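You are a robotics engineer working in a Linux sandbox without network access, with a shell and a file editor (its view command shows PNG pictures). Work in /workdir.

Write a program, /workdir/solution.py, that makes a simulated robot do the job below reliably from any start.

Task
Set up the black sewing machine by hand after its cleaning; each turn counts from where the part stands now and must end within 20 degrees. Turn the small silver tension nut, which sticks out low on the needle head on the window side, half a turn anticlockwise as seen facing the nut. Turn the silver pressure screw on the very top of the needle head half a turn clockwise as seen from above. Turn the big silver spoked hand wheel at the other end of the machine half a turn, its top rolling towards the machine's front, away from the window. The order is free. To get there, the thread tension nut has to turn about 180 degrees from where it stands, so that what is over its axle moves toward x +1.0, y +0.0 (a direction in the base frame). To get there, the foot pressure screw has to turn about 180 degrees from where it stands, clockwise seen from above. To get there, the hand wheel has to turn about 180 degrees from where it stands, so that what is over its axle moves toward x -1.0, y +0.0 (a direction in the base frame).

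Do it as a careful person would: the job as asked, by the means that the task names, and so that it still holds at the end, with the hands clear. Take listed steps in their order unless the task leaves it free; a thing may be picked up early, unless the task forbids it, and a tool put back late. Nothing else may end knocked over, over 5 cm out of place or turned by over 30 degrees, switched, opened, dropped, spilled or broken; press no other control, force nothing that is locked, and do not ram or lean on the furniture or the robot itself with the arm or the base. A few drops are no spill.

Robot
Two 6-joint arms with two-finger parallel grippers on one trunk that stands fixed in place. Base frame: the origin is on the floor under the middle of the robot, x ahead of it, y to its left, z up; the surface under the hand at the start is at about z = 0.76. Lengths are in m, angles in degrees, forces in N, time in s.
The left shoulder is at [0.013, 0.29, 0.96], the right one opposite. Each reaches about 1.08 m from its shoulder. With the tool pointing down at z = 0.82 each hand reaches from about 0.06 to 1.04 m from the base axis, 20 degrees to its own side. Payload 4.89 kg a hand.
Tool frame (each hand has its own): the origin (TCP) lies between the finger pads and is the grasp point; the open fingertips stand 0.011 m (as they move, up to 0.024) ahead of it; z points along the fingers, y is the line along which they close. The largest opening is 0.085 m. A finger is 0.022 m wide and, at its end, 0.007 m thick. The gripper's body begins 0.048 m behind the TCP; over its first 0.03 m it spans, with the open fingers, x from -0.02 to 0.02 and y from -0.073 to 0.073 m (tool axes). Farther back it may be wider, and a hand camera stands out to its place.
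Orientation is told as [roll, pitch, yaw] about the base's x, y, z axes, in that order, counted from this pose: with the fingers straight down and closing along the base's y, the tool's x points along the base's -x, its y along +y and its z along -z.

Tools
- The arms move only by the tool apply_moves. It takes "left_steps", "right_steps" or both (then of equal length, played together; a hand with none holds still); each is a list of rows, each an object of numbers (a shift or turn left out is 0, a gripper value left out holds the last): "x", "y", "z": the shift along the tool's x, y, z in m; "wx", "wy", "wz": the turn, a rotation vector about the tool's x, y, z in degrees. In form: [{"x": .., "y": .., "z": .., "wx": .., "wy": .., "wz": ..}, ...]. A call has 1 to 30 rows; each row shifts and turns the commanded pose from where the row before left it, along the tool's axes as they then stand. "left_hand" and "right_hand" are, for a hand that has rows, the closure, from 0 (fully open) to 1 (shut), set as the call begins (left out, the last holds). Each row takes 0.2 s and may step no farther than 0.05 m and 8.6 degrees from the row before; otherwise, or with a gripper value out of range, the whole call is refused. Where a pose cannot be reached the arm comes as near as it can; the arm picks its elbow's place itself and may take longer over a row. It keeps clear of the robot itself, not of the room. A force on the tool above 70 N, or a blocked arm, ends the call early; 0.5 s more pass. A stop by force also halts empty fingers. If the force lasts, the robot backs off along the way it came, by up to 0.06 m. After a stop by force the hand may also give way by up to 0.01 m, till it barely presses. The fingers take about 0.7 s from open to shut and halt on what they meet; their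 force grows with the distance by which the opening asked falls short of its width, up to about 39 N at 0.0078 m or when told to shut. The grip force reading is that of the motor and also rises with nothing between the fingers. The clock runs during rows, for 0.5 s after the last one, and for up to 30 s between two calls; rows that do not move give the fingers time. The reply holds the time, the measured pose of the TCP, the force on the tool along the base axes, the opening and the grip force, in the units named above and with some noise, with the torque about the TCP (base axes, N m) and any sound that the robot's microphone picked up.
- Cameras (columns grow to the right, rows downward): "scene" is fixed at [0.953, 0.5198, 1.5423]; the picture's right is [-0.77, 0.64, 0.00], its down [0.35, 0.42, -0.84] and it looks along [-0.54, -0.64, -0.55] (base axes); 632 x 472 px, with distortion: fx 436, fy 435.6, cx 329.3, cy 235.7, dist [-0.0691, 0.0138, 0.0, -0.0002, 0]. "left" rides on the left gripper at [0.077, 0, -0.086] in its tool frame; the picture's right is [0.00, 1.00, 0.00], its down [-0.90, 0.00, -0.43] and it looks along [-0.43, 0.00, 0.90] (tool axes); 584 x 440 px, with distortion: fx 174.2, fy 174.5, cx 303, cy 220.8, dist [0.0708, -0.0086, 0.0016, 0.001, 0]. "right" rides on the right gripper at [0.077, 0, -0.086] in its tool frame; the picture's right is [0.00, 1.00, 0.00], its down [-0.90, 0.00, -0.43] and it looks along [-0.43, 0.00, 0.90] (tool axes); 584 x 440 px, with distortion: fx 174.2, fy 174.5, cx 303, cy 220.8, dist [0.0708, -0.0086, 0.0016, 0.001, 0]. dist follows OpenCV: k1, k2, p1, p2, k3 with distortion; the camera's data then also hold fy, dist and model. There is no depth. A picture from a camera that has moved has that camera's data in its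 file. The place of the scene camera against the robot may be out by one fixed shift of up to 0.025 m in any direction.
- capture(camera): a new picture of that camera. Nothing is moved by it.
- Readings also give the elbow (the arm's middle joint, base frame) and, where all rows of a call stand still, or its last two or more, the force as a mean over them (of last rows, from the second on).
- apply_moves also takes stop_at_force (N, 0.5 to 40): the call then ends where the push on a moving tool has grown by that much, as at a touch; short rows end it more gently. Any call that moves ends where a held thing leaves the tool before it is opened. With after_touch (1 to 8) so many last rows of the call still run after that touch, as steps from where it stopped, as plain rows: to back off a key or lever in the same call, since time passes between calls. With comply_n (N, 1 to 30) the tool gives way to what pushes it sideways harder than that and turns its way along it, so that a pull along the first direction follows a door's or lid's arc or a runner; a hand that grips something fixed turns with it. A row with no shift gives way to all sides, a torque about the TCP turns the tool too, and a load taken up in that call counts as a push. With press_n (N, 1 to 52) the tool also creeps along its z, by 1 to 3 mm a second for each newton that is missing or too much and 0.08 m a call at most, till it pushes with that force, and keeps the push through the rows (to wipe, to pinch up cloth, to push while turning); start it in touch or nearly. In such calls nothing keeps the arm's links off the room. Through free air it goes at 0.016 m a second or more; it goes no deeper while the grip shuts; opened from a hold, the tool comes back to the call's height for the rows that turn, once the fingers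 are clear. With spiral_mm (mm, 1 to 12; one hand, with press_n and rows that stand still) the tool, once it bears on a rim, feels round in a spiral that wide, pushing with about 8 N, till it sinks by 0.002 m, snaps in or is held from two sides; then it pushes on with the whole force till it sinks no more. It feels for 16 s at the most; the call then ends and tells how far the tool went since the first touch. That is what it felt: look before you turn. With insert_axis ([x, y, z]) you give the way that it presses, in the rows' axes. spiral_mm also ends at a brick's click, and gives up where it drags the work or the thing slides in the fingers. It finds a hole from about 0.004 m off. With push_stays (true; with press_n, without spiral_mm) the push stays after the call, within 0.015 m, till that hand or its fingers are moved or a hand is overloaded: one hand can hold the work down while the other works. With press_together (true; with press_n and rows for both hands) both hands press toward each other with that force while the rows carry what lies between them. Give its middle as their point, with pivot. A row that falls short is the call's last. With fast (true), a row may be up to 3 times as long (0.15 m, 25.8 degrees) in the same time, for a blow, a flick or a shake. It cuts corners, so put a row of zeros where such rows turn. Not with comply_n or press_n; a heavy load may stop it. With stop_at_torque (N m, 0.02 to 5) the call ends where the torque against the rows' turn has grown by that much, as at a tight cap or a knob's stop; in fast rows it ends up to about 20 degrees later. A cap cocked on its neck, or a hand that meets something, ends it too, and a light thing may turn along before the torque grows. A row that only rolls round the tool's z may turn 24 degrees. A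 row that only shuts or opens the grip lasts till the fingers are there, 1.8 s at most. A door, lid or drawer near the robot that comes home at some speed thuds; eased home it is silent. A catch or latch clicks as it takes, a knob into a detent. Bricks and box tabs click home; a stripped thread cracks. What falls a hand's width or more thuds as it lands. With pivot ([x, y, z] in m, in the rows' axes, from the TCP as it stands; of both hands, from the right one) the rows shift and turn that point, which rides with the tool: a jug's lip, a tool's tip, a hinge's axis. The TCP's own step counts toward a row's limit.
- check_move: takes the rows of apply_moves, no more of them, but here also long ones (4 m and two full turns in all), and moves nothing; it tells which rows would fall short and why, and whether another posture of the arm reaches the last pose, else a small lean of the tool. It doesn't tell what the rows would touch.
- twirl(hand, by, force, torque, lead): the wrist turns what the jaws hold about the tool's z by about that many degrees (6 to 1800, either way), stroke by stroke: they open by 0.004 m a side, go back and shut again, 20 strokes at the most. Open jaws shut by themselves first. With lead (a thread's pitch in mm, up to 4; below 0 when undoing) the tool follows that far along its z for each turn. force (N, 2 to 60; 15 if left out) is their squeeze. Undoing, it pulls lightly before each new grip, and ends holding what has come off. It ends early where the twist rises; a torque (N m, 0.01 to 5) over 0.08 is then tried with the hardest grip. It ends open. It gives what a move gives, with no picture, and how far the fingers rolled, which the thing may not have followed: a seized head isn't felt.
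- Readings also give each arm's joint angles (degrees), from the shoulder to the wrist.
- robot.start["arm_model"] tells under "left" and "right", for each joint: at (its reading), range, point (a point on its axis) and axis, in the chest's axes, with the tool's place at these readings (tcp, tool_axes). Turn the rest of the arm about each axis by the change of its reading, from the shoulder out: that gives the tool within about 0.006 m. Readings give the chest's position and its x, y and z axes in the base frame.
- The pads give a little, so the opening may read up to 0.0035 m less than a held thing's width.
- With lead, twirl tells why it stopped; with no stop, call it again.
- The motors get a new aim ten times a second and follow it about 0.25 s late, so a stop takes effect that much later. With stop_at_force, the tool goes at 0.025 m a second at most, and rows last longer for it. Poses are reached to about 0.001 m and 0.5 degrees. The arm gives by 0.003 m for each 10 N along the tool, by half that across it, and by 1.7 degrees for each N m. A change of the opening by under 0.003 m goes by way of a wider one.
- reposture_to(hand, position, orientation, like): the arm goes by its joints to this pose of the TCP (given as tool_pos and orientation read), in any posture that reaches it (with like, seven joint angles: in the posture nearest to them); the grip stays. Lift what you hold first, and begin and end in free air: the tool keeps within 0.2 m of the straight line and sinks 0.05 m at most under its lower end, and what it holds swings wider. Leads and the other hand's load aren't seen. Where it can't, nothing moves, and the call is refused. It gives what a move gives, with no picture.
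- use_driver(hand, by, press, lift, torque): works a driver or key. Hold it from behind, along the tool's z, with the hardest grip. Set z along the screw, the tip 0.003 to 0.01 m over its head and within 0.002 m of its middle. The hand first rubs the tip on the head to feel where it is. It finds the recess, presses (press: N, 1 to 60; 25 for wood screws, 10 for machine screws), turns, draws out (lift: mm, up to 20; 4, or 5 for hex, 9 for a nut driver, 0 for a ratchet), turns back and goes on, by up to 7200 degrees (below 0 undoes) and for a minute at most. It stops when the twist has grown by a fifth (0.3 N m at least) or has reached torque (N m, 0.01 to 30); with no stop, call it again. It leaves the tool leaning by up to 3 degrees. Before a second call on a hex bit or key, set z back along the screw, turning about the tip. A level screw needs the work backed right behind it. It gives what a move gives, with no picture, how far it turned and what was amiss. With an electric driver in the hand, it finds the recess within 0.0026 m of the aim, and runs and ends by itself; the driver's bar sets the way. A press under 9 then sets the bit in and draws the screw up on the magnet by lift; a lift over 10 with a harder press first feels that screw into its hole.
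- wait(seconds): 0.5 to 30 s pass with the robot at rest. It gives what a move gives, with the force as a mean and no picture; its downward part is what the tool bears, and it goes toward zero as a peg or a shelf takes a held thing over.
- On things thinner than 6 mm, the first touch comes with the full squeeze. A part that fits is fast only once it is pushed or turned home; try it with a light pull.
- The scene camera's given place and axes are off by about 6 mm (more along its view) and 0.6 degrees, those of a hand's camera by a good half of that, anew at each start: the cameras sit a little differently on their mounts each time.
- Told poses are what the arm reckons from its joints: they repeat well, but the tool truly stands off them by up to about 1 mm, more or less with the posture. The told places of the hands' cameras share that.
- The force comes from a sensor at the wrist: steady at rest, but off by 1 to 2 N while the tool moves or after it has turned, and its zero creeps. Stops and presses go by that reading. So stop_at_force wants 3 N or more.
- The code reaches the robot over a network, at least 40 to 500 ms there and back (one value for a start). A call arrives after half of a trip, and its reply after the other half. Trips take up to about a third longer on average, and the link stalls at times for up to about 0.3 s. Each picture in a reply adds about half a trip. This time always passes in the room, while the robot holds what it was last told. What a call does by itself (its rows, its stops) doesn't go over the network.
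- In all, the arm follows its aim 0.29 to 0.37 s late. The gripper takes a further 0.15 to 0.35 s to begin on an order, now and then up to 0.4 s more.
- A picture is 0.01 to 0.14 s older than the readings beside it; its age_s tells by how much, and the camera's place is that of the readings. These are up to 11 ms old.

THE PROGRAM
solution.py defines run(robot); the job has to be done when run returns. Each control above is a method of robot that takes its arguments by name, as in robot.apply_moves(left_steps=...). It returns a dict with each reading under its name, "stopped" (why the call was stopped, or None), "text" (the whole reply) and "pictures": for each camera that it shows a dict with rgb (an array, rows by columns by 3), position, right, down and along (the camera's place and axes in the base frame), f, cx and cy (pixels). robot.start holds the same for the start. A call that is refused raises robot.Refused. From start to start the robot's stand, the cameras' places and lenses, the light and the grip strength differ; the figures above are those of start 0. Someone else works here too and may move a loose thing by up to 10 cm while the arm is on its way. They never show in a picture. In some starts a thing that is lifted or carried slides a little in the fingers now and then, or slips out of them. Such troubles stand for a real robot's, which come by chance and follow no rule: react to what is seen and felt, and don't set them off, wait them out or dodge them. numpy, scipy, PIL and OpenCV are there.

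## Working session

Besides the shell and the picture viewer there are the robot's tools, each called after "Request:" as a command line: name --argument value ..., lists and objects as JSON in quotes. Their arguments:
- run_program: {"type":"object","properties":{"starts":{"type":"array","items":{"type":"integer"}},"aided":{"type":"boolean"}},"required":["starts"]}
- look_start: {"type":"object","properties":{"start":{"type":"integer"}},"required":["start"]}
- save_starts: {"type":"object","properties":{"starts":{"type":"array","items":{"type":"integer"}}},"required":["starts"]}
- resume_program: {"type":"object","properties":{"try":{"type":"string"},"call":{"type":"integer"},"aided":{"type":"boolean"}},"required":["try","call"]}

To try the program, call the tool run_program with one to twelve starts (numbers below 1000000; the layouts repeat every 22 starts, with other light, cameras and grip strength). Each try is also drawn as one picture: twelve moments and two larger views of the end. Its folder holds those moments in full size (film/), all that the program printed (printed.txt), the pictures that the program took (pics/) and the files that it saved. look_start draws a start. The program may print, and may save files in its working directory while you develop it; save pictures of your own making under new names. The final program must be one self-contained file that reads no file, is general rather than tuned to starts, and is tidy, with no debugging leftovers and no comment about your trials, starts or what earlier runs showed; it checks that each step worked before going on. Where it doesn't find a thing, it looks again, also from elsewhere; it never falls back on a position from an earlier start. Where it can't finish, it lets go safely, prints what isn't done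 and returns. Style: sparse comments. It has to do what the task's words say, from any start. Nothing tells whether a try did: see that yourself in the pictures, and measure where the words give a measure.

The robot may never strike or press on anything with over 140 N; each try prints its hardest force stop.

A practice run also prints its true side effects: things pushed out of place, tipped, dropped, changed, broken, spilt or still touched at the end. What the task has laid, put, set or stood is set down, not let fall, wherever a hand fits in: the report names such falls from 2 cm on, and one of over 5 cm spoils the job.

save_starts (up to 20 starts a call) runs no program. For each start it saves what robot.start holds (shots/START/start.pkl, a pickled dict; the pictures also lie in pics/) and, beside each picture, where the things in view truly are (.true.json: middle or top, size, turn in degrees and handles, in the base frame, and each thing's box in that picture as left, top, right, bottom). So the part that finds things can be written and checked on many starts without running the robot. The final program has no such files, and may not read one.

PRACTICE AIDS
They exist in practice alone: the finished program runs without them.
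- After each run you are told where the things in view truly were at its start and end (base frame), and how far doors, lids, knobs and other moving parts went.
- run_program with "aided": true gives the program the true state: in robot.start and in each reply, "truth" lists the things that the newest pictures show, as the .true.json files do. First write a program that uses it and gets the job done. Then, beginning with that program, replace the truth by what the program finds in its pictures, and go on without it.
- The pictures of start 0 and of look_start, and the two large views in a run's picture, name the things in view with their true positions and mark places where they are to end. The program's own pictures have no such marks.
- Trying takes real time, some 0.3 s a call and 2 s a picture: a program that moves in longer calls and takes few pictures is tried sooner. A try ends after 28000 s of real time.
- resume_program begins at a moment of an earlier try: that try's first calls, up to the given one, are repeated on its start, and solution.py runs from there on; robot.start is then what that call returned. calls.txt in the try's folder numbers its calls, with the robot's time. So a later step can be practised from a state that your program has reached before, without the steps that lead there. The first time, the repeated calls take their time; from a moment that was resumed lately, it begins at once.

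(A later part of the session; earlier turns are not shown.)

Request:
run_program --starts '[0,1,2,4,6,7,10,11,12,18,23,30]' --aided true

```text
start 0: the program ran to its end; ended at 89 s after 45 calls; force stops 0; side effects: none; picture: runs/011_start0/film.png
truly, at the start (base frame, m): thread tension nut middle [0.691, 0.091, 0.912], turned to 0.0 degrees (shut 0.0, open 240.0); foot pressure screw middle [0.664, 0.061, 1.018], turned to 0.0 degrees (shut 0.0, open 240.0); hand wheel middle [0.65, -0.253, 0.978], turned to 0.0 degrees (shut 0.0, open 360.0); bobbin winder middle [0.632, -0.217, 1.026], slid to -0.0 (shut 0.0, open 0.006); winder spindle shaft middle [0.65, -0.23, 1.036], turned to 0.0 degrees (shut 0.0, open 360.0); red thread spool middle [0.651, -0.16, 1.033], turned -90.0 degrees; clutch knob middle [0.65, -0.268, 0.978], turned to 0.0 degrees (shut 0.0, open 70.0); stitch length lever middle [0.599, -0.171, 0.908], slid to 0.027 (shut 0.0, open 0.041); sewing machine middle [0.663, -0.097, 0.913], turned to -0.0 degrees (shut 0.0, open 48.0)
truly, at the end (base frame, m): thread tension nut middle [0.691, 0.091, 0.912], turned to 0.0 degrees (shut 0.0, open 240.0); foot pressure screw middle [0.664, 0.061, 1.018], turned to 0.0 degrees (shut 0.0, open 240.0); hand wheel middle [0.65, -0.253, 0.978], turned to 180.3 degrees (shut 0.0, open 360.0); presser foot middle [0.662, 0.06, 0.902], slid to 0.0086 (shut 0.0, open 0.011); take-up lever middle [0.673, 0.064, 0.949], slid to 0.0378 (shut -0.001, open 0.04); presser foot lever middle [0.716, 0.057, 0.946], turned to 68.3 degrees (shut 0.0, open 70.0); needle bar middle [0.647, 0.06, 0.928], slid to 0.027 (shut -0.001, open 0.028); slide plate middle [0.644, 0.113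, 0.827], slid to 0.0 (shut 0.0, open 0.058); feed dog middle [0.647, 0.06, 0.825], slid to -0.0 (shut -0.003, open 0.005); sewing machine middle [0.663, -0.097, 0.913], turned to -0.0 degrees (shut 0.0, open 48.0); sewing machine base middle [0.655, -0.076, 0.792], turned -90.0 degrees; stitch length lever middle [0.599, -0.171, 0.908], slid to 0.027 (shut 0.0, open 0.041); red thread spool middle [0.651, -0.16, 1.033], turned -90.0 degrees; remote control middle [0.58, 0.42, 0.769], turned -84.0 degrees; bobbin winder middle [0.632, -0.217, 1.026], slid to -0.0 (shut 0.0, open 0.006); bed latch middle [0.554, -0.179, 0.83], turned to 0.0 degrees (shut 0.0, open 90.0)
truly, parts that move: thread tension nut turns from 0 (shut) to 240 (open) degrees: 0 at the start, 0 to 0 on the way, 0 at the end; foot pressure screw turns from 0 (shut) to 240 (open) degrees: 0 at the start, 0 to 0 on the way, 0 at the end; hand wheel turns from 0 (shut) to 360 (open) degrees: 0 at the start, 0 to 180.4 on the way, 180.3 at the end; bobbin winder slides from 0 (shut) to 6 (open) mm: -0 at the start, -0 to -0 on the way, -0 at the end; winder spindle shaft turns from 0 (shut) to 360 (open) degrees: 0 at the start, 0 to 0 on the way, 0 at the end; clutch knob turns from 0 (shut) to 70 (open) degrees: 0 at the start, 0 to 0 on the way, 0 at the end; stitch length lever slides from 0 (shut) to 41 (open) mm: 27 at the start, 27 to 27 on the way, 27 at the end; sewing machine turns from 0 (shut) to 48 (open) degrees: -0 at the start, -0 to -0 on the way, -0 at the end
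 [-26, 39, 0, 84, 33, 26, 0] F [-0.1, 2.6, -0.2] T [0.01, 0.02, 0.04] w 0.0853 0.1
  43.5 r  [ 0.6491 -0.3365  1.1373] e [-0.9  0.5 -0.7] [-0.1  0.1  0.1] J [-5, 12, 0, 78, 90, 90, 85] F [7.9, 3.2, 4.5] T [-0.43, 1.19, -0.01] w 0.0853 0.0
  46.7 r  [ 0.3994 -0.2998  1.2689] e [-0.6  0.2 -1.1] [-0.2 -0.   0.1] J [-2, -18, 0, 86, 68, 90, -2] F [8.2, 7.3, -2.3] T [-1.1, 1.22, 0.01] w 0.0853 0.1
  49.5 l  [0.7118 0.0639 1.2081] e [-0.3  0.1  0.4] [0. 0. 0.] J [18, 40, 0, 24, 65, 90, 18] F [0.1, -0.3, -0.3] T [0.03, 0.01, -0.01] w 0.0853 0.1
  53.8 l  [0.6641 0.0635 1.0728] e [0.1 0.1 0.9] [-0.1 -0.   0. ] J [20, 28, 0, 66, 93, 90, 134] F [3.6, 4.7, 4.5] T [-0.59, 0.76, -0.14] w 0.0853 0.1
  57.4 l  [0.6641 0.0636 1.0729] e [0.1 0.2 1. ] [0.  0.  0.1] J [20, 28, 0, 66, 93, 90, 45] F [1.1, 0.9, 0.3] T [-0.1, 0.21, -0.03] w 0.0853 0.0
  60.9 l  [0.6642 0.0636 1.0731] e [0.2 0.2 1.2] [-0.   0.1  0.1] J [20, 28, 0, 65, 93, 90, -45] F [-0.9, -2.4, -3.7] T [0.3, -0.29, 0.1] w 0.0853 0.1
  62.4 l  [0.6895 0.0093 1.0729] e [0.1 0.3 1. ] [0.  0.1 0.2] J [23, 36, 0, 53, 88, 90, -42] F [-1.5, -3.0, -3.8] T [0.38, -0.37, 0.09] w 0.0853 0.0
  66.0 l  [0.7187 0.0895 1.0725] e [0.3 0.7 0.6] [-0.3 -0.1  0.1] J [16, 33, 0, 57, 90, 90, 41] F [0.8, 0.4, 0.9] T [-0.03, 0.17, -0.04] w 0.0853 0.0
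  69.5 l  [0.6393 0.1175 1.0727] e [ 0.7 -0.3  0.8] [-0.  -0.2  0. ] J [16, 21, 0, 76, 97, 90, 131] F [3.4, 3.7, 4.9] T [-0.45, 0.74, -0.15] w 0.0853 0.0
  71.4 l  [0.6911 0.1914 1.0761] e [0.1 0.4 1.1] [-0.2 -0.1  0.1] J [8, 23, 0, 72, 95, 90, 98] F [2.6, 2.2, 4.0] T [-0.24, 0.57, -0.12] w 0.0853 0.0
  73.0 l  [0.6951 0.1935 0.9532] e [ 0.1 -0.1  1. ] [ 0.1 -0.1 -0. ] J [8, 27, 0, 84, 111, 90, 98] F [2.6, 3.7, 4.9] T [-0.47, 0.58, -0.12] w 0.0853 0.1
  76.4 l  [0.6908 0.1812 0.9182] e [-0.2  0.3  1.5] [ 0.1 -0.   0.1] J [-12, 42, 0, 86, 53, 13, 14] F [-0.9, -0.8, 2.1] T [0.18, 0.1, 0.05] w 0.0853 0.1
  77.7 l  [0.6909 0.1297 0.9135] e [-0.2  0.3  0.8] [-0.   0.1 -0.2] J [-8, 42, 0, 88, 61, 9, 20] F [-0.4, 0.1, 1.6] T [0.12, 0.12, 0.0] w 0.0853 0.1
  81.2 l  [0.6914 0.1298 0.9134] e [0.3 0.4 0.7] [-0.1  0.1  0.2] J [-8, 42, 0, 89, 62, 8, 111] F [1.2, 3.7, 4.2] T [0.51, 0.17, -0.32] w 0.0853 0.2
  84.9 l  [0.6912 0.13   0.9138] e [0.1 0.6 1.1] [-0.2 -0.  -0. ] J [-8, 42, 0, 88, 60, 8, 20] F [-0.7, -1.0, 1.9] T [0.17, 0.1, 0.04] w 0.0853 0.0
  88.2 l  [0.6914 0.13   0.9137] e [0.3 0.6 1. ] [-0.1 -0.   0.2] J [-8, 42, 0, 89, 61, 8, -70] F [-1.2, -3.8, -2.0] T [-0.35, -0.02, 0.27] w 0.0853 0.0

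start 1: the program ran to its end; ended at 80 s after 45 calls; force stops 0; side effects: none; picture: runs/011_start1/film.png
truly, at the start (base frame, m): thread tension nut middle [0.741, 0.041, 0.912], turned to 0.0 degrees (shut 0.0, open 240.0); foot pressure screw middle [0.714, 0.011, 1.018], turned to 0.0 degrees (shut 0.0, open 240.0); hand wheel middle [0.7, -0.303, 0.978], turned to 0.0 degrees (shut 0.0, open 360.0); needle bar middle [0.697, 0.01, 0.955], slid to 0.0 (shut -0.001, open 0.028)
truly, at the end (base frame, m): thread tension nut middle [0.741, 0.041, 0.912], turned to 0.0 degrees (shut 0.0, open 240.0); foot pressure screw middle [0.714, 0.011, 1.018], turned to 0.0 degrees (shut 0.0, open 240.0); hand wheel middle [0.7, -0.303, 0.978], turned to 179.5 degrees (shut 0.0, open 360.0); needle bar middle [0.697, 0.01, 0.928], slid to 0.027 (shut -0.001, open 0.028); presser foot middle [0.712, 0.01, 0.902], slid to 0.0086 (shut 0.0, open 0.011); take-up lever middle [0.723, 0.014, 0.949], slid to 0.0378 (shut -0.001, open 0.04); slide plate middle [0.694, 0.063, 0.827], slid to 0.0 (shut 0.0, open 0.058); presser foot lever middle [0.766, 0.007, 0.946], turned to 68.3 degrees (shut 0.0, open 70.0); feed dog middle [0.697, 0.01, 0.825], slid to 0.0 (shut -0.003, open 0.005); sewing machine middle [0.713, -0.147, 0.913], turned to -0.0 degrees (shut 0.0, open 48.0); sewing machine base middle [0.705, -0.126, 0.792], turned -90.0 degrees; remote control middle [0.63, 0.37, 0.769], turned -84.0 degrees; red dotted remote cover middle [0.456, 0.237, 0.764], its own corners [[0.43, 0.35, 0.761], [0.469, 0.197, 0.779], [0.468, 0.197, 0.777], [0.429, 0.35, 0.763]], 45% lying open; stitch length lever middle [0.649, -0.221, 0.908], slid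 to 0.027 (shut 0.0, open 0.041); red thread spool middle [0.701, -0.21, 1.033], turned -90.0 degrees; bed latch middle [0.604, -0.229, 0.83], turned to 0.0 degrees (shut 0.0, open 90.0)
truly, parts that move: thread tension nut turns from 0 (shut) to 240 (open) degrees: 0 at the start, 0 to 0 on the way, 0 at the end; foot pressure screw turns from 0 (shut) to 240 (open) degrees: 0 at the start, 0 to 0 on the way, 0 at the end; hand wheel turns from 0 (shut) to 360 (open) degrees: 0 at the start, -0.2 to 179.5 on the way, 179.5 at the end; needle bar slides from -1 (shut) to 28 (open) mm: 0 at the start, 0 to 27 on the way, 27 at the end; winder spindle shaft turns from 0 (shut) to 360 (open) degrees: 0 at the start, 0 to 0 on the way, -0 at the end; bobbin winder slides from 0 (shut) to 6 (open) mm: -0 at the start, -0 to -0 on the way, -0 at the end; clutch knob turns from 0 (shut) to 70 (open) degrees: 0 at the start, 0 to 0 on the way, 0 at the end; stitch length lever slides from 0 (shut) to 41 (open) mm: 27 at the start, 27 to 27 on the way, 27 at the end
 [ 0.6997 -0.3875  1.1376] e [-0.3 -0.5 -0.4] [0.1 0.1 0.2] J [-9, 18, 0, 69, 87, 90, 81] F [-3.0, -1.7, -5.2] T [0.43, -0.45, 0.02] w 0.0852 0.0
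  43.6 r  [ 0.3991 -0.3011  1.2692] e [-0.9 -1.1 -0.8] [0.1 0.  0.1] J [-3, -18, 0, 86, 68, 90, -3] F [-4.4, -3.2, -3.6] T [0.79, -0.56, 0.12] w 0.0852 0.0
  46.3 l  [0.7223 0.0368 1.2099] e [-41.9  23.2   6.5] [-0.1 -0.2 -0. ] J [20, 52, 0, 1, 54, 90, 20] F [-1.5, -0.3, -1.4] T [0.04, -0.2, -0.02] w 0.0852 0.0
  50.0 l  [0.6731 0.0313 1.0813] e [-41.8  22.5   7. ] [-0.2  0.   0.1] J [22, 31, 0, 59, 90, 90, 137] F [1.6, -1.4, -1.0] T [0.27, 0.09, -0.04] w 0.0852 0.0
  53.1 l  [0.673  0.0314 1.0811] e [-41.9  22.6   6.8] [-0.3 -0.1  0.1] J [22, 31, 0, 59, 90, 90, 47] F [-0.4, -0.4, -1.0] T [0.06, -0.09, 0.0] w 0.0852 0.0
  56.3 l  [0.6732 0.0315 1.0809] e [-41.7  22.7   6.6] [-0.2 -0.3  0. ] J [22, 31, 0, 59, 90, 90, -43] F [-3.1, 1.3, -0.8] T [-0.24, -0.33, 0.01] w 0.0852 0.1
  57.4 l  [ 0.6977 -0.0224  1.0807] e [-42.6  23.2   6.4] [-0.  -0.2  0.1] J [25, 40, 0, 44, 85, 90, -40] F [-2.4, 1.6, -0.6] T [-0.29, -0.24, 0.03] w 0.0852 0.0
  60.5 l  [0.7273 0.0573 1.0813] e [-42.   23.1   7. ] [-0.  -0.2  0.2] J [18, 37, 0, 50, 87, 90, 44] F [-1.0, -1.1, -0.4] T [0.18, -0.21, -0.01] w 0.0852 0.0
  63.7 l  [0.6474 0.0858 1.0813] e [-42.1  22.6   7. ] [ 0.1 -0.2 -0. ] J [18, 24, 0, 70, 94, 90, 133] F [1.2, -1.4, -1.4] T [0.28, 0.0, -0.03] w 0.0852 0.0
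  65.2 l  [0.6996 0.1634 1.0814] e [-41.4  22.4   6.4] [-0.2 -0.   0.1] J [11, 26, 0, 67, 93, 90, 101] F [0.4, -1.9, -1.3] T [0.32, -0.07, -0.03] w 0.0852 0.1
  66.7 l  [0.7015 0.1611 0.9596] e [-42.   22.2   6.6] [-0.1 -0.1  0.2] J [11, 29, 0, 80, 109, 90, 101] F [0.1, -1.3, -1.1] T [0.24, -0.08, -0.02] w 0.0852 0.0
  69.7 l  [0.7001 0.1529 0.9241] e [-40.9  22.    7.4] [ 0.2 -0.1  0.4] J [-10, 42, 0, 86, 57, 10, 18] F [3.3, 1.1, 0.8] T [0.13, 0.0, -0.62] w 0.0852 0.0
  70.8 l  [0.6994 0.1028 0.9202] e [-41.   21.8   6.4] [-0.2 -0.3 -0.1] J [-5, 42, 0, 88, 68, 6, 27] F [3.1, 2.3, 0.3] T [0.04, -0.01, -0.56] w 0.0852 0.2
  73.9 l  [0.6996 0.1035 0.9203] e [-40.8  22.5   6.5] [0. 0. 0.] J [-5, 42, 0, 89, 70, 6, 119] F [5.3, -1.6, -0.9] T [0.0, -0.06, -0.92] w 0.0852 0.1
  77.1 l  [0.6997 0.1035 0.9205] e [-40.7  22.5   6.7] [-0.  -0.5  0.1] J [-5, 42, 0, 89, 70, 6, 29] F [3.3, 0.4, 0.6] T [0.11, -0.01, -0.6] w 0.0852 0.0
  80.1 l  [0.6996 0.1033 0.9206] e [-40.8  22.3   6.8] [-0.1 -0.2 -0. ] J [-5, 42, 0, 89, 70, 6, -61] F [-1.2, 3.3, 0.9] T [0.03, 0.04, 0.16] w 0.0852 0.0

start 2: the program ran to its end; ended at 90 s after 45 calls; force stops 0; side effects: none; picture: runs/011_start2/film.png
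truly, at the start (base frame, m): foot pressure screw middle [0.714, 0.061, 1.018], turned to 0.0 degrees (shut 0.0, open 240.0); hand wheel middle [0.7, -0.253, 0.978], turned to 0.0 degrees (shut 0.0, open 360.0); bobbin winder middle [0.682, -0.217, 1.026], slid to -0.0 (shut 0.0, open 0.006); red thread spool middle [0.701, -0.16, 1.033], turned -90.0 degrees; winder spindle shaft middle [0.7, -0.23, 1.036], turned to 0.0 degrees (shut 0.0, open 360.0)
truly, at the end (base frame, m): thread tension nut middle [0.741, 0.091, 0.912], turned to 0.0 degrees (shut 0.0, open 240.0); foot pressure screw middle [0.714, 0.061, 1.018], turned to 0.0 degrees (shut 0.0, open 240.0); hand wheel middle [0.7, -0.253, 0.978], turned to 179.4 degrees (shut 0.0, open 360.0); presser foot middle [0.712, 0.06, 0.902], slid to 0.0086 (shut 0.0, open 0.011); take-up lever middle [0.723, 0.064, 0.949], slid to 0.0378 (shut -0.001, open 0.04); needle bar middle [0.697, 0.06, 0.928], slid to 0.027 (shut -0.001, open 0.028); presser foot lever middle [0.766, 0.057, 0.946], turned to 68.3 degrees (shut 0.0, open 70.0); slide plate middle [0.694, 0.113, 0.827], slid to -0.0 (shut 0.0, open 0.058); feed dog middle [0.697, 0.06, 0.825], slid to 0.0 (shut -0.003, open 0.005); sewing machine middle [0.713, -0.097, 0.913], turned to -0.0 degrees (shut 0.0, open 48.0); sewing machine base middle [0.705, -0.076, 0.792], turned -90.0 degrees; stitch length lever middle [0.649, -0.171, 0.908], slid to 0.027 (shut 0.0, open 0.041); red thread spool middle [0.701, -0.16, 1.033], turned -90.0 degrees; remote control middle [0.63, 0.42, 0.769], turned -84.0 degrees; red dotted remote cover middle [0.456, 0.287, 0.764], its own corners [[0.43, 0.4, 0.761], [0.469, 0.248, 0.779], [0.468, 0.247, 0.777],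 [0.429, 0.4, 0.763]], 45% lying open; bed latch middle [0.604, -0.179, 0.83], turned to 0.0 degrees (shut 0.0, open 90.0)
truly, parts that move: foot pressure screw turns from 0 (shut) to 240 (open) degrees: 0 at the start, 0 to 0 on the way, 0 at the end; hand wheel turns from 0 (shut) to 360 (open) degrees: 0 at the start, -0.2 to 179.4 on the way, 179.4 at the end; bobbin winder slides from 0 (shut) to 6 (open) mm: -0 at the start, -0 to -0 on the way, -0 at the end; winder spindle shaft turns from 0 (shut) to 360 (open) degrees: 0 at the start, 0 to 0 on the way, 0 at the end; clutch knob turns from 0 (shut) to 70 (open) degrees: 0 at the start, 0 to 0 on the way, 0 at the end; stitch length lever slides from 0 (shut) to 41 (open) mm: 27 at the start, 27 to 27 on the way, 27 at the end; sewing machine turns from 0 (shut) to 48 (open) degrees: -0 at the start, -0 to -0 on the way, -0 at the end; accessory box lid turns from 0 (shut) to 125 (open) degrees: -0 at the start, -0 to -0 on the way, -0 at the end
 0.0851 0.1
  44.8 r  [ 0.6995 -0.3375  1.1364] e [-0.5 -0.5 -1.6] [-0.1 -0.2 -0.2] J [-5, 19, 0, 69, 88, 90, 86] F [4.3, 1.1, 3.8] T [-0.14, 0.59, -0.02] w 0.0851 0.1
  48.0 r  [ 0.3991 -0.3002  1.2684] e [-0.9 -0.2 -1.6] [-0.3 -0.1  0.2] J [-2, -18, 0, 86, 68, 90, -2] F [2.4, 0.2, 3.9] T [-0.02, 0.38, 0.03] w 0.0851 0.0
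  51.1 l  [0.7396 0.0674 1.209 ] e [-25.1   4.    3.5] [-0.  -0.3 -0.1] J [17, 52, 0, 3, 55, 90, 17] F [0.2, -0.2, 0.3] T [0.03, 0.04, 0.0] w 0.0851 0.1
  55.2 l  [0.6895 0.0611 1.0815] e [-24.9   3.    3.5] [-0.   0.   0.1] J [19, 31, 0, 59, 90, 90, 134] F [0.6, -7.0, 4.6] T [0.94, 0.13, 0.02] w 0.0851 0.0
  58.8 l  [0.6897 0.0612 1.0815] e [-24.7   3.1   3.5] [-0.2 -0.1  0.2] J [19, 31, 0, 59, 90, 90, 44] F [-0.2, -2.1, 1.4] T [0.28, -0.02, 0.01] w 0.0851 0.1
  62.3 l  [0.6896 0.0613 1.0818] e [-24.8   3.2   3.8] [-0.1 -0.2  0.2] J [19, 31, 0, 59, 90, 90, -46] F [0.5, 4.5, -2.7] T [-0.59, 0.05, 0.01] w 0.0851 0.0
  63.9 l  [0.7148 0.0073 1.0815] e [-24.9   3.6   3.5] [-0.  -0.1  0.3] J [22, 40, 0, 45, 85, 90, -42] F [0.1, 4.9, -2.3] T [-0.67, 0.0, -0.01] w 0.0851 0.0
  67.4 l  [0.7439 0.0868 1.0818] e [-24.8   3.4   3.8] [-0.1 -0.5  0.1] J [16, 37, 0, 50, 87, 90, 41] F [0.1, -2.1, 1.4] T [0.28, 0.02, 0.01] w 0.0851 0.1
  70.9 l  [0.6648 0.1156 1.0812] e [-24.2   3.2   3.2] [-0.1 -0.4  0.1] J [15, 24, 0, 70, 94, 90, 130] F [0.4, -7.7, 3.7] T [1.05, 0.1, 0.01] w 0.0851 0.0
  72.8 l  [0.7162 0.1943 1.0787] e [-24.8   3.3   3.7] [-0.4 -0.1  0. ] J [8, 26, 0, 67, 93, 90, 98] F [0.0, -6.1, 3.6] T [0.82, 0.02, 0.02] w 0.0851 0.0
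  74.4 l  [0.7148 0.1899 0.9524] e [-24.6   2.5   4. ] [-0.3 -0.1  0.1] J [8, 30, 0, 80, 110, 90, 98] F [0.5, -6.2, 2.7] T [0.84, 0.09, 0.01] w 0.0851 0.0
  77.8 l  [0.717  0.184  0.9211] e [-24.    3.1   4.4] [-0.1 -0.4  0.4] J [-12, 45, 0, 81, 49, 12, 13] F [-3.5, 0.3, 1.1] T [0.09, 0.04, 0.5] w 0.0851 0.0
  79.0 l  [0.7147 0.1321 0.9185] e [-24.3   2.6   3.9] [-0.2 -0.4 -0.1] J [-8, 45, 0, 83, 57, 8, 19] F [-3.4, 0.8, 1.2] T [0.13, 0.05, 0.49] w 0.0851 0.1
  82.8 l  [0.7143 0.1323 0.919 ] e [-24.7   2.8   4.4] [-0.2 -0.3  0.1] J [-8, 44, 0, 83, 58, 8, 110] F [2.1, -5.5, 6.2] T [0.93, 0.11, -0.27] w 0.0851 0.1
  86.4 l  [0.7146 0.1321 0.9187] e [-24.4   2.6   4.1] [-0.1 -0.6  0.2] J [-8, 44, 0, 84, 59, 8, 20] F [-3.3, 0.8, 1.8] T [0.19, 0.05, 0.47] w 0.0851 0.0
  89.6 l  [0.7146 0.1323 0.9186] e [-24.4   2.8   4. ] [-0.1 -0.3 -0.1] J [-8, 44, 0, 83, 58, 8, -70] F [-6.3, 6.6, -4.3] T [-0.75, -0.05, 0.88] w 0.0851 0.1

start 4: the program ran to its end; ended at 88 s after 45 calls; force stops 0; side effects: none; picture: runs/011_start4/film.png
truly, at the start (base frame, m): thread tension nut middle [0.741, 0.041, 0.912], turned to 0.0 degrees (shut 0.0, open 240.0); foot pressure screw middle [0.714, 0.011, 1.018], turned to 0.0 degrees (shut 0.0, open 240.0); hand wheel middle [0.7, -0.303, 0.978], turned to 0.0 degrees (shut 0.0, open 360.0); bobbin winder middle [0.682, -0.267, 1.026], slid to -0.0 (shut 0.0, open 0.006); winder spindle shaft middle [0.7, -0.28, 1.036], turned to 0.0 degrees (shut 0.0, open 360.0); red thread spool middle [0.701, -0.21, 1.033], turned -90.0 degrees; clutch knob middle [0.7, -0.318, 0.978], turned to 0.0 degrees (shut 0.0, open 70.0); stitch length lever middle [0.649, -0.221, 0.908], slid to 0.027 (shut 0.0, open 0.041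)
truly, at the end (base frame, m): thread tension nut middle [0.741, 0.041, 0.912], turned to 0.0 degrees (shut 0.0, open 240.0); foot pressure screw middle [0.714, 0.011, 1.018], turned to 0.0 degrees (shut 0.0, open 240.0); hand wheel middle [0.7, -0.303, 0.978], turned to 180.4 degrees (shut 0.0, open 360.0); needle bar middle [0.697, 0.01, 0.928], slid to 0.027 (shut -0.001, open 0.028); take-up lever middle [0.723, 0.014, 0.949], slid to 0.0378 (shut -0.001, open 0.04); presser foot middle [0.712, 0.01, 0.902], slid to 0.0086 (shut 0.0, open 0.011); slide plate middle [0.694, 0.063, 0.827], slid to 0.0 (shut 0.0, open 0.058); presser foot lever middle [0.766, 0.007, 0.946], turned to 68.3 degrees (shut 0.0, open 70.0); feed dog middle [0.697, 0.01, 0.825], slid to -0.0 (shut -0.003, open 0.005); sewing machine middle [0.713, -0.147, 0.913], turned to -0.0 degrees (shut 0.0, open 48.0); sewing machine base middle [0.705, -0.126, 0.792], turned -90.0 degrees; stitch length lever middle [0.649, -0.221, 0.908], slid to 0.027 (shut 0.0, open 0.041); red dotted remote cover middle [0.456, 0.237, 0.764], its own corners [[0.43, 0.35, 0.761], [0.469, 0.198, 0.779], [0.468, 0.197, 0.777], [0.429, 0.35, 0.763]], 45% lying open; red thread spool middle [0.701, -0.21, 1.033], turned -90.0 degrees; remote control middle [0.63, 0.37, 0.769], turned -84.0 degrees; bed latch middle [0.604, -0.229, 0.83], turned to 0.0 degrees (shut 0.0, open 90.0)
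truly, parts that move: thread tension nut turns from 0 (shut) to 240 (open) degrees: 0 at the start, 0 to 0 on the way, 0 at the end; foot pressure screw turns from 0 (shut) to 240 (open) degrees: 0 at the start, 0 to 0 on the way, 0 at the end; hand wheel turns from 0 (shut) to 360 (open) degrees: 0 at the start, 0 to 180.4 on the way, 180.4 at the end; bobbin winder slides from 0 (shut) to 6 (open) mm: -0 at the start, -0 to -0 on the way, -0 at the end; winder spindle shaft turns from 0 (shut) to 360 (open) degrees: 0 at the start, 0 to 0 on the way, 0 at the end; clutch knob turns from 0 (shut) to 70 (open) degrees: 0 at the start, 0 to 0 on the way, -0 at the end; stitch length lever slides from 0 (shut) to 41 (open) mm: 27 at the start, 27 to 27 on the way, 27 at the end; sewing machine turns from 0 (shut) to 48 (open) degrees: -0 at the start, -0 to -0 on the way, -0 at the end
 [ 0.6991 -0.3873  1.1382] e [-0.9 -0.3  0.2] [ 0.4 -0.  -0.1] J [-9, 18, 0, 69, 88, 90, 81] F [-3.5, 1.9, -0.6] T [-0.43, -0.48, 0.06] w 0.0853 0.1
  46.3 r  [ 0.3991 -0.3003  1.2704] e [-0.9 -0.3  0.4] [ 0.2 -0.3 -0.2] J [-3, -18, 0, 86, 68, 90, -2] F [-7.6, 0.8, 4.0] T [-0.23, -1.09, 0.09] w 0.0853 0.0
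  49.1 l  [0.7048 0.0241 1.2214] e [-57.7  14.8  17.6] [-0.1 -0.2  0.1] J [21, 51, 0, 1, 53, 90, 21] F [-0.1, 0.4, -0.5] T [-0.05, -0.04, -0.01] w 0.0853 0.0
  53.2 l  [0.6554 0.0268 1.0921] e [-57.5  14.2  17.5] [ 0.1  0.  -0. ] J [23, 29, 0, 60, 89, 90, 138] F [0.3, 0.2, 1.8] T [-0.15, 0.18, -0.02] w 0.0853 0.1
  56.7 l  [0.655  0.0268 1.092 ] e [-57.9  14.2  17.4] [-0.1 -0.   0.2] J [23, 29, 0, 60, 90, 90, 48] F [0.3, 0.7, -0.1] T [-0.12, 0.09, -0.02] w 0.0853 0.1
  60.2 l  [0.6558 0.0268 1.0921] e [-57.1  14.2  17.5] [-0.2 -0.1 -0. ] J [23, 29, 0, 60, 90, 90, -42] F [0.0, 0.5, -0.9] T [-0.01, -0.1, -0.01] w 0.0853 0.1
  61.7 l  [ 0.6804 -0.0269  1.0913] e [-57.9  14.8  16.7] [-0.1 -0.   0.1] J [26, 38, 0, 46, 84, 90, -39] F [-0.3, 0.8, -1.2] T [-0.07, -0.1, 0.01] w 0.0853 0.1
  65.2 l  [0.7094 0.0524 1.0922] e [-57.9  14.4  17.6] [ 0.  -0.1  0.1] J [19, 35, 0, 52, 86, 90, 44] F [0.6, 0.0, -0.2] T [-0.04, 0.11, -0.04] w 0.0853 0.1
  68.8 l  [0.6301 0.081  1.092 ] e [-57.5  14.   17.4] [ 0.  -0.3  0. ] J [19, 22, 0, 71, 93, 90, 134] F [1.4, 0.6, 1.2] T [-0.19, 0.34, -0.04] w 0.0853 0.0
  70.8 l  [0.6832 0.1552 1.0922] e [-57.8  14.2  17.2] [-0.3 -0.2  0.2] J [12, 24, 0, 69, 92, 90, 102] F [0.6, 0.4, 0.4] T [-0.16, 0.17, -0.02] w 0.0853 0.1
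  72.4 l  [0.6827 0.1524 0.9685] e [-57.4  13.7  17.1] [-0.3 -0.2  0.2] J [12, 27, 0, 82, 109, 90, 102] F [0.4, 0.4, 1.6] T [-0.14, 0.14, -0.02] w 0.0853 0.1
  75.8 l  [0.6842 0.1451 0.9337] e [-56.8  14.2  17. ] [ 0.1 -0.2  0.1] J [-9, 40, 0, 89, 57, 10, 18] F [0.0, 3.0, 3.5] T [0.53, 0.01, 0.04] w 0.0853 0.1
  77.0 l  [0.6835 0.0926 0.9305] e [-56.8  13.5  17.6] [ 0.1 -0.2 -0.2] J [-4, 39, 0, 93, 75, 6, 33] F [-0.6, 3.4, 2.9] T [0.44, 0.04, 0.14] w 0.0853 0.1
  80.5 l  [0.6836 0.0927 0.9301] e [-56.7  13.6  17.2] [-0.2 -0.2 -0.1] J [-4, 40, 0, 92, 74, 5, 122] F [-1.7, 4.2, 4.3] T [0.64, 0.06, 0.11] w 0.0853 0.1
  84.1 l  [0.6834 0.0929 0.9302] e [-56.9  13.8  17.3] [-0.  -0.2 -0.1] J [-4, 39, 0, 93, 76, 5, 33] F [-1.0, 2.8, 3.3] T [0.51, 0.02, 0.18] w 0.0853 0.1
  87.3 l  [0.6835 0.0925 0.9304] e [-56.8  13.4  17.5] [ 0.   0.  -0.1] J [-4, 39, 0, 93, 75, 5, -57] F [1.5, 0.2, 1.4] T [0.18, -0.01, -0.01] w 0.0853 0.0

start 6: the program ran to its end; ended at 94 s after 45 calls; force stops 0; side effects: none; picture: runs/011_start6/film.png
truly, at the start (base frame, m): thread tension nut middle [0.691, 0.091, 0.912], turned to 0.0 degrees (shut 0.0, open 240.0); foot pressure screw middle [0.664, 0.061, 1.018], turned to 0.0 degrees (shut 0.0, open 240.0); hand wheel middle [0.65, -0.253, 0.978], turned to 0.0 degrees (shut 0.0, open 360.0); bobbin winder middle [0.632, -0.217, 1.026], slid to -0.0 (shut 0.0, open 0.006); winder spindle shaft middle [0.65, -0.23, 1.036], turned to 0.0 degrees (shut 0.0, open 360.0); red thread spool middle [0.651, -0.16, 1.033], turned -90.0 degrees; clutch knob middle [0.65, -0.268, 0.978], turned to 0.0 degrees (shut 0.0, open 70.0); stitch length lever middle [0.599, -0.171, 0.908], slid to 0.027 (shut 0.0, open 0.041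); needle bar middle [0.647, 0.06, 0.955], slid to 0.0 (shut -0.001, open 0.028); sewing machine middle [0.663, -0.097, 0.913], turned to -0.0 degrees (shut 0.0, open 48.0)
truly, at the end (base frame, m): thread tension nut middle [0.691, 0.091, 0.912], turned to 0.0 degrees (shut 0.0, open 240.0); foot pressure screw middle [0.664, 0.061, 1.018], turned to 0.0 degrees (shut 0.0, open 240.0); hand wheel middle [0.65, -0.253, 0.978], turned to 180.6 degrees (shut 0.0, open 360.0); take-up lever middle [0.673, 0.064, 0.949], slid to 0.0378 (shut -0.001, open 0.04); presser foot middle [0.662, 0.06, 0.902], slid to 0.0086 (shut 0.0, open 0.011); presser foot lever middle [0.716, 0.057, 0.946], turned to 68.3 degrees (shut 0.0, open 70.0); needle bar middle [0.647, 0.06, 0.928], slid to 0.027 (shut -0.001, open 0.028); slide plate middle [0.644, 0.113, 0.827], slid to 0.0 (shut 0.0, open 0.058); feed dog middle [0.647, 0.06, 0.825], slid to -0.0 (shut -0.003, open 0.005); sewing machine middle [0.663, -0.097, 0.913], turned to -0.0 degrees (shut 0.0, open 48.0); sewing machine base middle [0.655, -0.076, 0.792], turned -90.0 degrees; stitch length lever middle [0.599, -0.171, 0.908], slid to 0.027 (shut 0.0, open 0.041); red thread spool middle [0.651, -0.16, 1.033], turned -90.0 degrees; remote control middle [0.58, 0.42, 0.769], turned -84.0 degrees; bobbin winder middle [0.632, -0.217, 1.026], slid to -0.0 (shut 0.0, open 0.006); winder spindle shaft middle [0.65, -0.23, 1.036], turned to -0.0 degrees (shut 0.0, open 360.0)
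truly, parts that move: thread tension nut turns from 0 (shut) to 240 (open) degrees: 0 at the start, 0 to 0 on the way, 0 at the end; foot pressure screw turns from 0 (shut) to 240 (open) degrees: 0 at the start, 0 to 0 on the way, 0 at the end; hand wheel turns from 0 (shut) to 360 (open) degrees: 0 at the start, -0.2 to 180.6 on the way, 180.6 at the end; bobbin winder slides from 0 (shut) to 6 (open) mm: -0 at the start, -0 to -0 on the way, -0 at the end; winder spindle shaft turns from 0 (shut) to 360 (open) degrees: 0 at the start, 0 to 0 on the way, -0 at the end; clutch knob turns from 0 (shut) to 70 (open) degrees: 0 at the start, 0 to 0 on the way, 0 at the end; stitch length lever slides from 0 (shut) to 41 (open) mm: 27 at the start, 27 to 27 on the way, 27 at the end; needle bar slides from -1 (shut) to 28 (open) mm: 0 at the start, 0 to 27 on the way, 27 at the end
 0] F [0.4, 0.1, -1.0] T [0.09, 0.1, 0.06] w 0.0852 0.1
  45.6 r  [ 0.6506 -0.3361  1.1387] e [0.6 0.9 0.7] [-0.  -0.1 -0.2] J [-5, 12, 0, 77, 89, 90, 85] F [3.2, -3.0, -1.8] T [0.5, 0.4, 0.04] w 0.0852 0.0
  49.1 r  [ 0.3998 -0.2996  1.27  ] e [-0.2  0.4  0. ] [ 0.1 -0.3  0. ] J [-2, -18, 0, 86, 68, 90, -2] F [3.2, -1.9, -2.5] T [0.24, 0.61, -0.09] w 0.0852 0.1
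  52.0 l  [0.7177 0.0585 1.2081] e [0.5 0.  0.3] [ 0.   0.1 -0.1] J [18, 43, 0, 20, 63, 90, 18] F [-0.6, 0.2, -0.6] T [-0.04, -0.07, 0.0] w 0.0852 0.1
  56.3 l  [0.6678 0.0583 1.0798] e [0.  0.  1.1] [-0.2  0.1  0.1] J [20, 28, 0, 63, 92, 90, 135] F [7.3, -1.9, -6.2] T [0.39, 1.16, -0.09] w 0.0852 0.1
  60.1 l  [0.6678 0.0587 1.0795] e [0.  0.4 0.8] [-0.2 -0.1  0.1] J [20, 28, 0, 64, 92, 90, 45] F [1.9, 0.0, -1.8] T [0.04, 0.3, -0.02] w 0.0852 0.1
  63.9 l  [0.6678 0.0586 1.0796] e [0.  0.3 0.9] [-0.1 -0.   0. ] J [20, 28, 0, 63, 92, 90, -45] F [-4.6, 1.7, 4.4] T [-0.31, -0.71, 0.04] w 0.0852 0.0
  65.7 l  [0.6931 0.0037 1.0793] e [-0.  -0.2  0.6] [-0.   0.   0.1] J [23, 37, 0, 50, 87, 90, -42] F [-5.7, 1.7, 3.9] T [-0.31, -0.85, 0.04] w 0.0852 0.1
  69.4 l  [0.7221 0.0837 1.0796] e [-0.   0.1  0.9] [-0.2 -0.1  0. ] J [16, 34, 0, 55, 89, 90, 42] F [1.3, -0.3, -1.7] T [0.07, 0.22, -0.02] w 0.0852 0.1
  73.2 l  [0.6426 0.1128 1.0793] e [0.2 0.2 0.6] [ 0.1 -0.3  0. ] J [16, 21, 0, 74, 95, 90, 131] F [7.7, -2.3, -6.6] T [0.46, 1.21, -0.07] w 0.0852 0.0
  75.4 l  [0.6911 0.1911 1.0761] e [0.1 0.1 1.1] [-0.2 -0.1  0.1] J [8, 23, 0, 72, 95, 90, 98] F [5.9, -2.3, -5.6] T [0.4, 0.94, -0.05] w 0.0852 0.1
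  77.1 l  [0.6891 0.1922 0.9509] e [-0.1  0.1  1.2] [-0.2 -0.2  0.2] J [8, 27, 0, 85, 112, 90, 98] F [5.5, -1.8, -5.2] T [0.34, 0.88, -0.06] w 0.0852 0.1
  80.8 l  [0.6919 0.1811 0.9178] e [0.9 0.2 1.1] [-0.   0.1  0.4] J [-12, 42, 0, 86, 53, 12, 14] F [8.1, -2.1, -0.8] T [-0.04, 0.22, -1.18] w 0.0852 0.0
  82.1 l  [0.6901 0.1325 0.9142] e [ 0.2 -0.4  1.4] [-0.2  0.1 -0.1] J [-8, 42, 0, 88, 60, 9, 19] F [8.0, -2.1, -0.5] T [0.03, 0.23, -1.16] w 0.0852 0.0
  85.9 l  [0.6906 0.1326 0.9135] e [ 0.7 -0.3  0.7] [ 0.   0.  -0.1] J [-8, 42, 0, 88, 61, 9, 110] F [9.0, 0.8, -1.2] T [-0.15, 0.22, -1.34] w 0.0852 0.1
  89.6 l  [0.6903 0.1327 0.9139] e [ 0.4 -0.2  1.1] [-0.2  0.1  0.1] J [-8, 42, 0, 88, 60, 8, 19] F [7.5, -2.1, -1.1] T [-0.08, 0.22, -1.09] w 0.0852 0.1
  93.0 l  [0.6903 0.1324 0.9138] e [ 0.4 -0.5  1. ] [-0.1  0.2  0.2] J [-8, 42, 0, 89, 61, 8, -70] F [1.8, -4.0, -0.1] T [0.11, 0.1, -0.24] w 0.0852 0.1

start 7: the program ran to its end; ended at 82 s after 45 calls; force stops 0; side effects: none; picture: runs/011_start7/film.png
truly, at the start (base frame, m): thread tension nut middle [0.741, 0.041, 0.912], turned to 0.0 degrees (shut 0.0, open 240.0); foot pressure screw middle [0.714, 0.011, 1.018], turned to 0.0 degrees (shut 0.0, open 240.0); hand wheel middle [0.7, -0.303, 0.978], turned to 0.0 degrees (shut 0.0, open 360.0); red thread spool middle [0.701, -0.21, 1.033], turned -90.0 degrees; bobbin winder middle [0.682, -0.267, 1.026], slid to -0.0 (shut 0.0, open 0.006)
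truly, at the end (base frame, m): thread tension nut middle [0.741, 0.041, 0.912], turned to 0.0 degrees (shut 0.0, open 240.0); foot pressure screw middle [0.714, 0.011, 1.018], turned to 0.0 degrees (shut 0.0, open 240.0); hand wheel middle [0.7, -0.303, 0.978], turned to 180.0 degrees (shut 0.0, open 360.0); needle bar middle [0.697, 0.01, 0.928], slid to 0.027 (shut -0.001, open 0.028); presser foot middle [0.712, 0.01, 0.902], slid to 0.0086 (shut 0.0, open 0.011); take-up lever middle [0.723, 0.014, 0.949], slid to 0.0378 (shut -0.001, open 0.04); slide plate middle [0.694, 0.063, 0.827], slid to 0.0 (shut 0.0, open 0.058); presser foot lever middle [0.766, 0.007, 0.946], turned to 68.3 degrees (shut 0.0, open 70.0); feed dog middle [0.697, 0.01, 0.825], slid to 0.0 (shut -0.003, open 0.005); sewing machine middle [0.713, -0.147, 0.913], turned to -0.0 degrees (shut 0.0, open 48.0); sewing machine base middle [0.705, -0.126, 0.792], turned -90.0 degrees; red dotted remote cover middle [0.456, 0.237, 0.764], its own corners [[0.43, 0.35, 0.761], [0.469, 0.197, 0.779], [0.468, 0.197, 0.777], [0.429, 0.35, 0.763]], 45% lying open; stitch length lever middle [0.649, -0.221, 0.908], slid to 0.027 (shut 0.0, open 0.041); remote control middle [0.63, 0.37, 0.769], turned -84.0 degrees; red thread spool middle [0.701, -0.21, 1.033], turned -90.0 degrees; bed latch middle [0.604, -0.229, 0.83], turned to 0.0 degrees (shut 0.0, open 90.0)
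truly, parts that move: thread tension nut turns from 0 (shut) to 240 (open) degrees: 0 at the start, 0 to 0 on the way, 0 at the end; foot pressure screw turns from 0 (shut) to 240 (open) degrees: 0 at the start, 0 to 0 on the way, 0 at the end; hand wheel turns from 0 (shut) to 360 (open) degrees: 0 at the start, -0.2 to 180 on the way, 180 at the end; bobbin winder slides from 0 (shut) to 6 (open) mm: -0 at the start, -0 to -0 on the way, -0 at the end; winder spindle shaft turns from 0 (shut) to 360 (open) degrees: 0 at the start, 0 to 0 on the way, -0 at the end; clutch knob turns from 0 (shut) to 70 (open) degrees: 0 at the start, 0 to 0 on the way, 0 at the end; stitch length lever slides from 0 (shut) to 41 (open) mm: 27 at the start, 27 to 27 on the way, 27 at the end; sewing machine turns from 0 (shut) to 48 (open) degrees: -0 at the start, -0 to -0 on the way, -0 at the end
  40.4 r  [ 0.7007 -0.3876  1.1377] e [ 0.7 -0.6 -0.3] [ 0.3 -0.2  0.1] J [-9, 18, 0, 69, 88, 90, 81] F [6.9, 2.6, 1.4] T [-0.37, 0.99, 0.02] w 0.0851 0.0
  43.8 r  [ 0.3991 -0.301   1.2687] e [-0.9 -1.  -1.3] [ 0.2 -0.2  0. ] J [-3, -18, 0, 86, 68, 90, -3] F [5.6, 0.6, -0.6] T [0.03, 0.81, -0.1] w 0.0851 0.0
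  46.7 l  [0.7165 0.0273 1.2106] e [-46.5  15.3   5.1] [-0.1 -0.3 -0. ] J [21, 52, 0, 1, 54, 90, 21] F [-0.1, 0.3, 0.1] T [-0.04, 0.0, 0.01] w 0.0851 0.1
  50.5 l  [0.6709 0.0268 1.078 ] e [-46.   14.3   6.5] [-0.1 -0.  -0.2] J [22, 31, 0, 59, 90, 90, 137] F [-0.1, -0.5, 1.4] T [0.04, -0.03, -0.05] w 0.0851 0.0
  53.7 l  [0.6712 0.0272 1.0781] e [-45.7  14.7   6.6] [-0.2 -0.1 -0. ] J [22, 31, 0, 59, 90, 90, 47] F [0.0, 0.4, 0.4] T [-0.06, 0.01, -0.03] w 0.0851 0.1
  56.9 l  [0.6712 0.0271 1.0777] e [-45.7  14.6   6.2] [-0.2 -0.1  0.2] J [22, 31, 0, 59, 91, 90, -43] F [0.4, 0.4, -1.1] T [-0.06, 0.08, 0.02] w 0.0851 0.1
  58.2 l  [ 0.6959 -0.0273  1.0772] e [-46.4  14.6   5.7] [-0.  -0.1  0.3] J [25, 40, 0, 45, 85, 90, -40] F [0.6, 0.9, -0.1] T [-0.13, 0.13, 0.01] w 0.0851 0.1
  61.4 l  [0.7252 0.052  1.078 ] e [-46.1  14.1   6.5] [-0.1 -0.2  0.1] J [19, 37, 0, 50, 87, 90, 44] F [0.2, -0.1, 0.2] T [0.01, 0.04, -0.02] w 0.0851 0.1
  64.6 l  [0.6455 0.0811 1.0772] e [-46.1  14.2   5.7] [-0.  -0.4  0.1] J [19, 24, 0, 71, 95, 90, 134] F [-0.3, -0.3, 1.1] T [0.02, -0.07, -0.05] w 0.0851 0.1
  66.2 l  [0.6948 0.1555 1.0807] e [-46.2  14.5   5.7] [-0.3 -0.3  0.2] J [11, 25, 0, 68, 94, 90, 102] F [-0.4, 0.4, 0.7] T [-0.07, -0.1, -0.04] w 0.0851 0.1
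  67.8 l  [0.6953 0.1512 0.9555] e [-45.2  13.6   6.2] [-0.2 -0.3  0.3] J [12, 29, 0, 81, 110, 90, 102] F [0.0, 0.4, 1.9] T [-0.09, -0.02, -0.03] w 0.0851 0.1
  70.9 l  [0.6958 0.1453 0.9232] e [-45.2  14.4   6.5] [-0.2 -0.4  0.2] J [-9, 42, 0, 87, 56, 9, 17] F [0.9, 1.1, 0.7] T [0.0, -0.03, -0.26] w 0.0851 0.1
  72.1 l  [0.6963 0.0944 0.9194] e [-45.5  13.7   5.5] [-0.2 -0.4 -0.1] J [-4, 42, 0, 90, 72, 5, 30] F [0.4, 0.2, 1.4] T [0.12, -0.03, -0.17] w 0.0851 0.0
  75.3 l  [0.6966 0.0942 0.9197] e [-45.2  13.5   5.8] [-0.2 -0.2 -0. ] J [-4, 42, 0, 90, 74, 5, 122] F [1.0, 0.0, 1.6] T [0.13, 0.0, -0.18] w 0.0851 0.1
  78.5 l  [0.6966 0.0947 0.9199] e [-45.2  14.    6. ] [-0.3 -0.2 -0.1] J [-5, 42, 0, 89, 72, 6, 30] F [1.3, 0.0, 1.2] T [0.09, 0.0, -0.3] w 0.0851 0.1
  82.0 l  [0.6965 0.0944 0.9195] e [-45.3  13.7   5.6] [ 0.  -0.4  0.1] J [-4, 41, 0, 91, 76, 5, -56] F [1.4, 0.9, 0.8] T [0.08, -0.02, -0.28] w 0.0851 0.0

start 10: the program ran to its end; ended at 88 s after 45 calls; force stops 0; side effects: none; picture: runs/011_start10/film.png
truly, at the start (base frame, m): thread tension nut middle [0.741, 0.041, 0.912], turned to 0.0 degrees (shut 0.0, open 240.0); foot pressure screw middle [0.714, 0.011, 1.018], turned to 0.0 degrees (shut 0.0, open 240.0); hand wheel middle [0.7, -0.303, 0.978], turned to 0.0 degrees (shut 0.0, open 360.0); needle bar middle [0.697, 0.01, 0.955], slid to 0.0 (shut -0.001, open 0.028)
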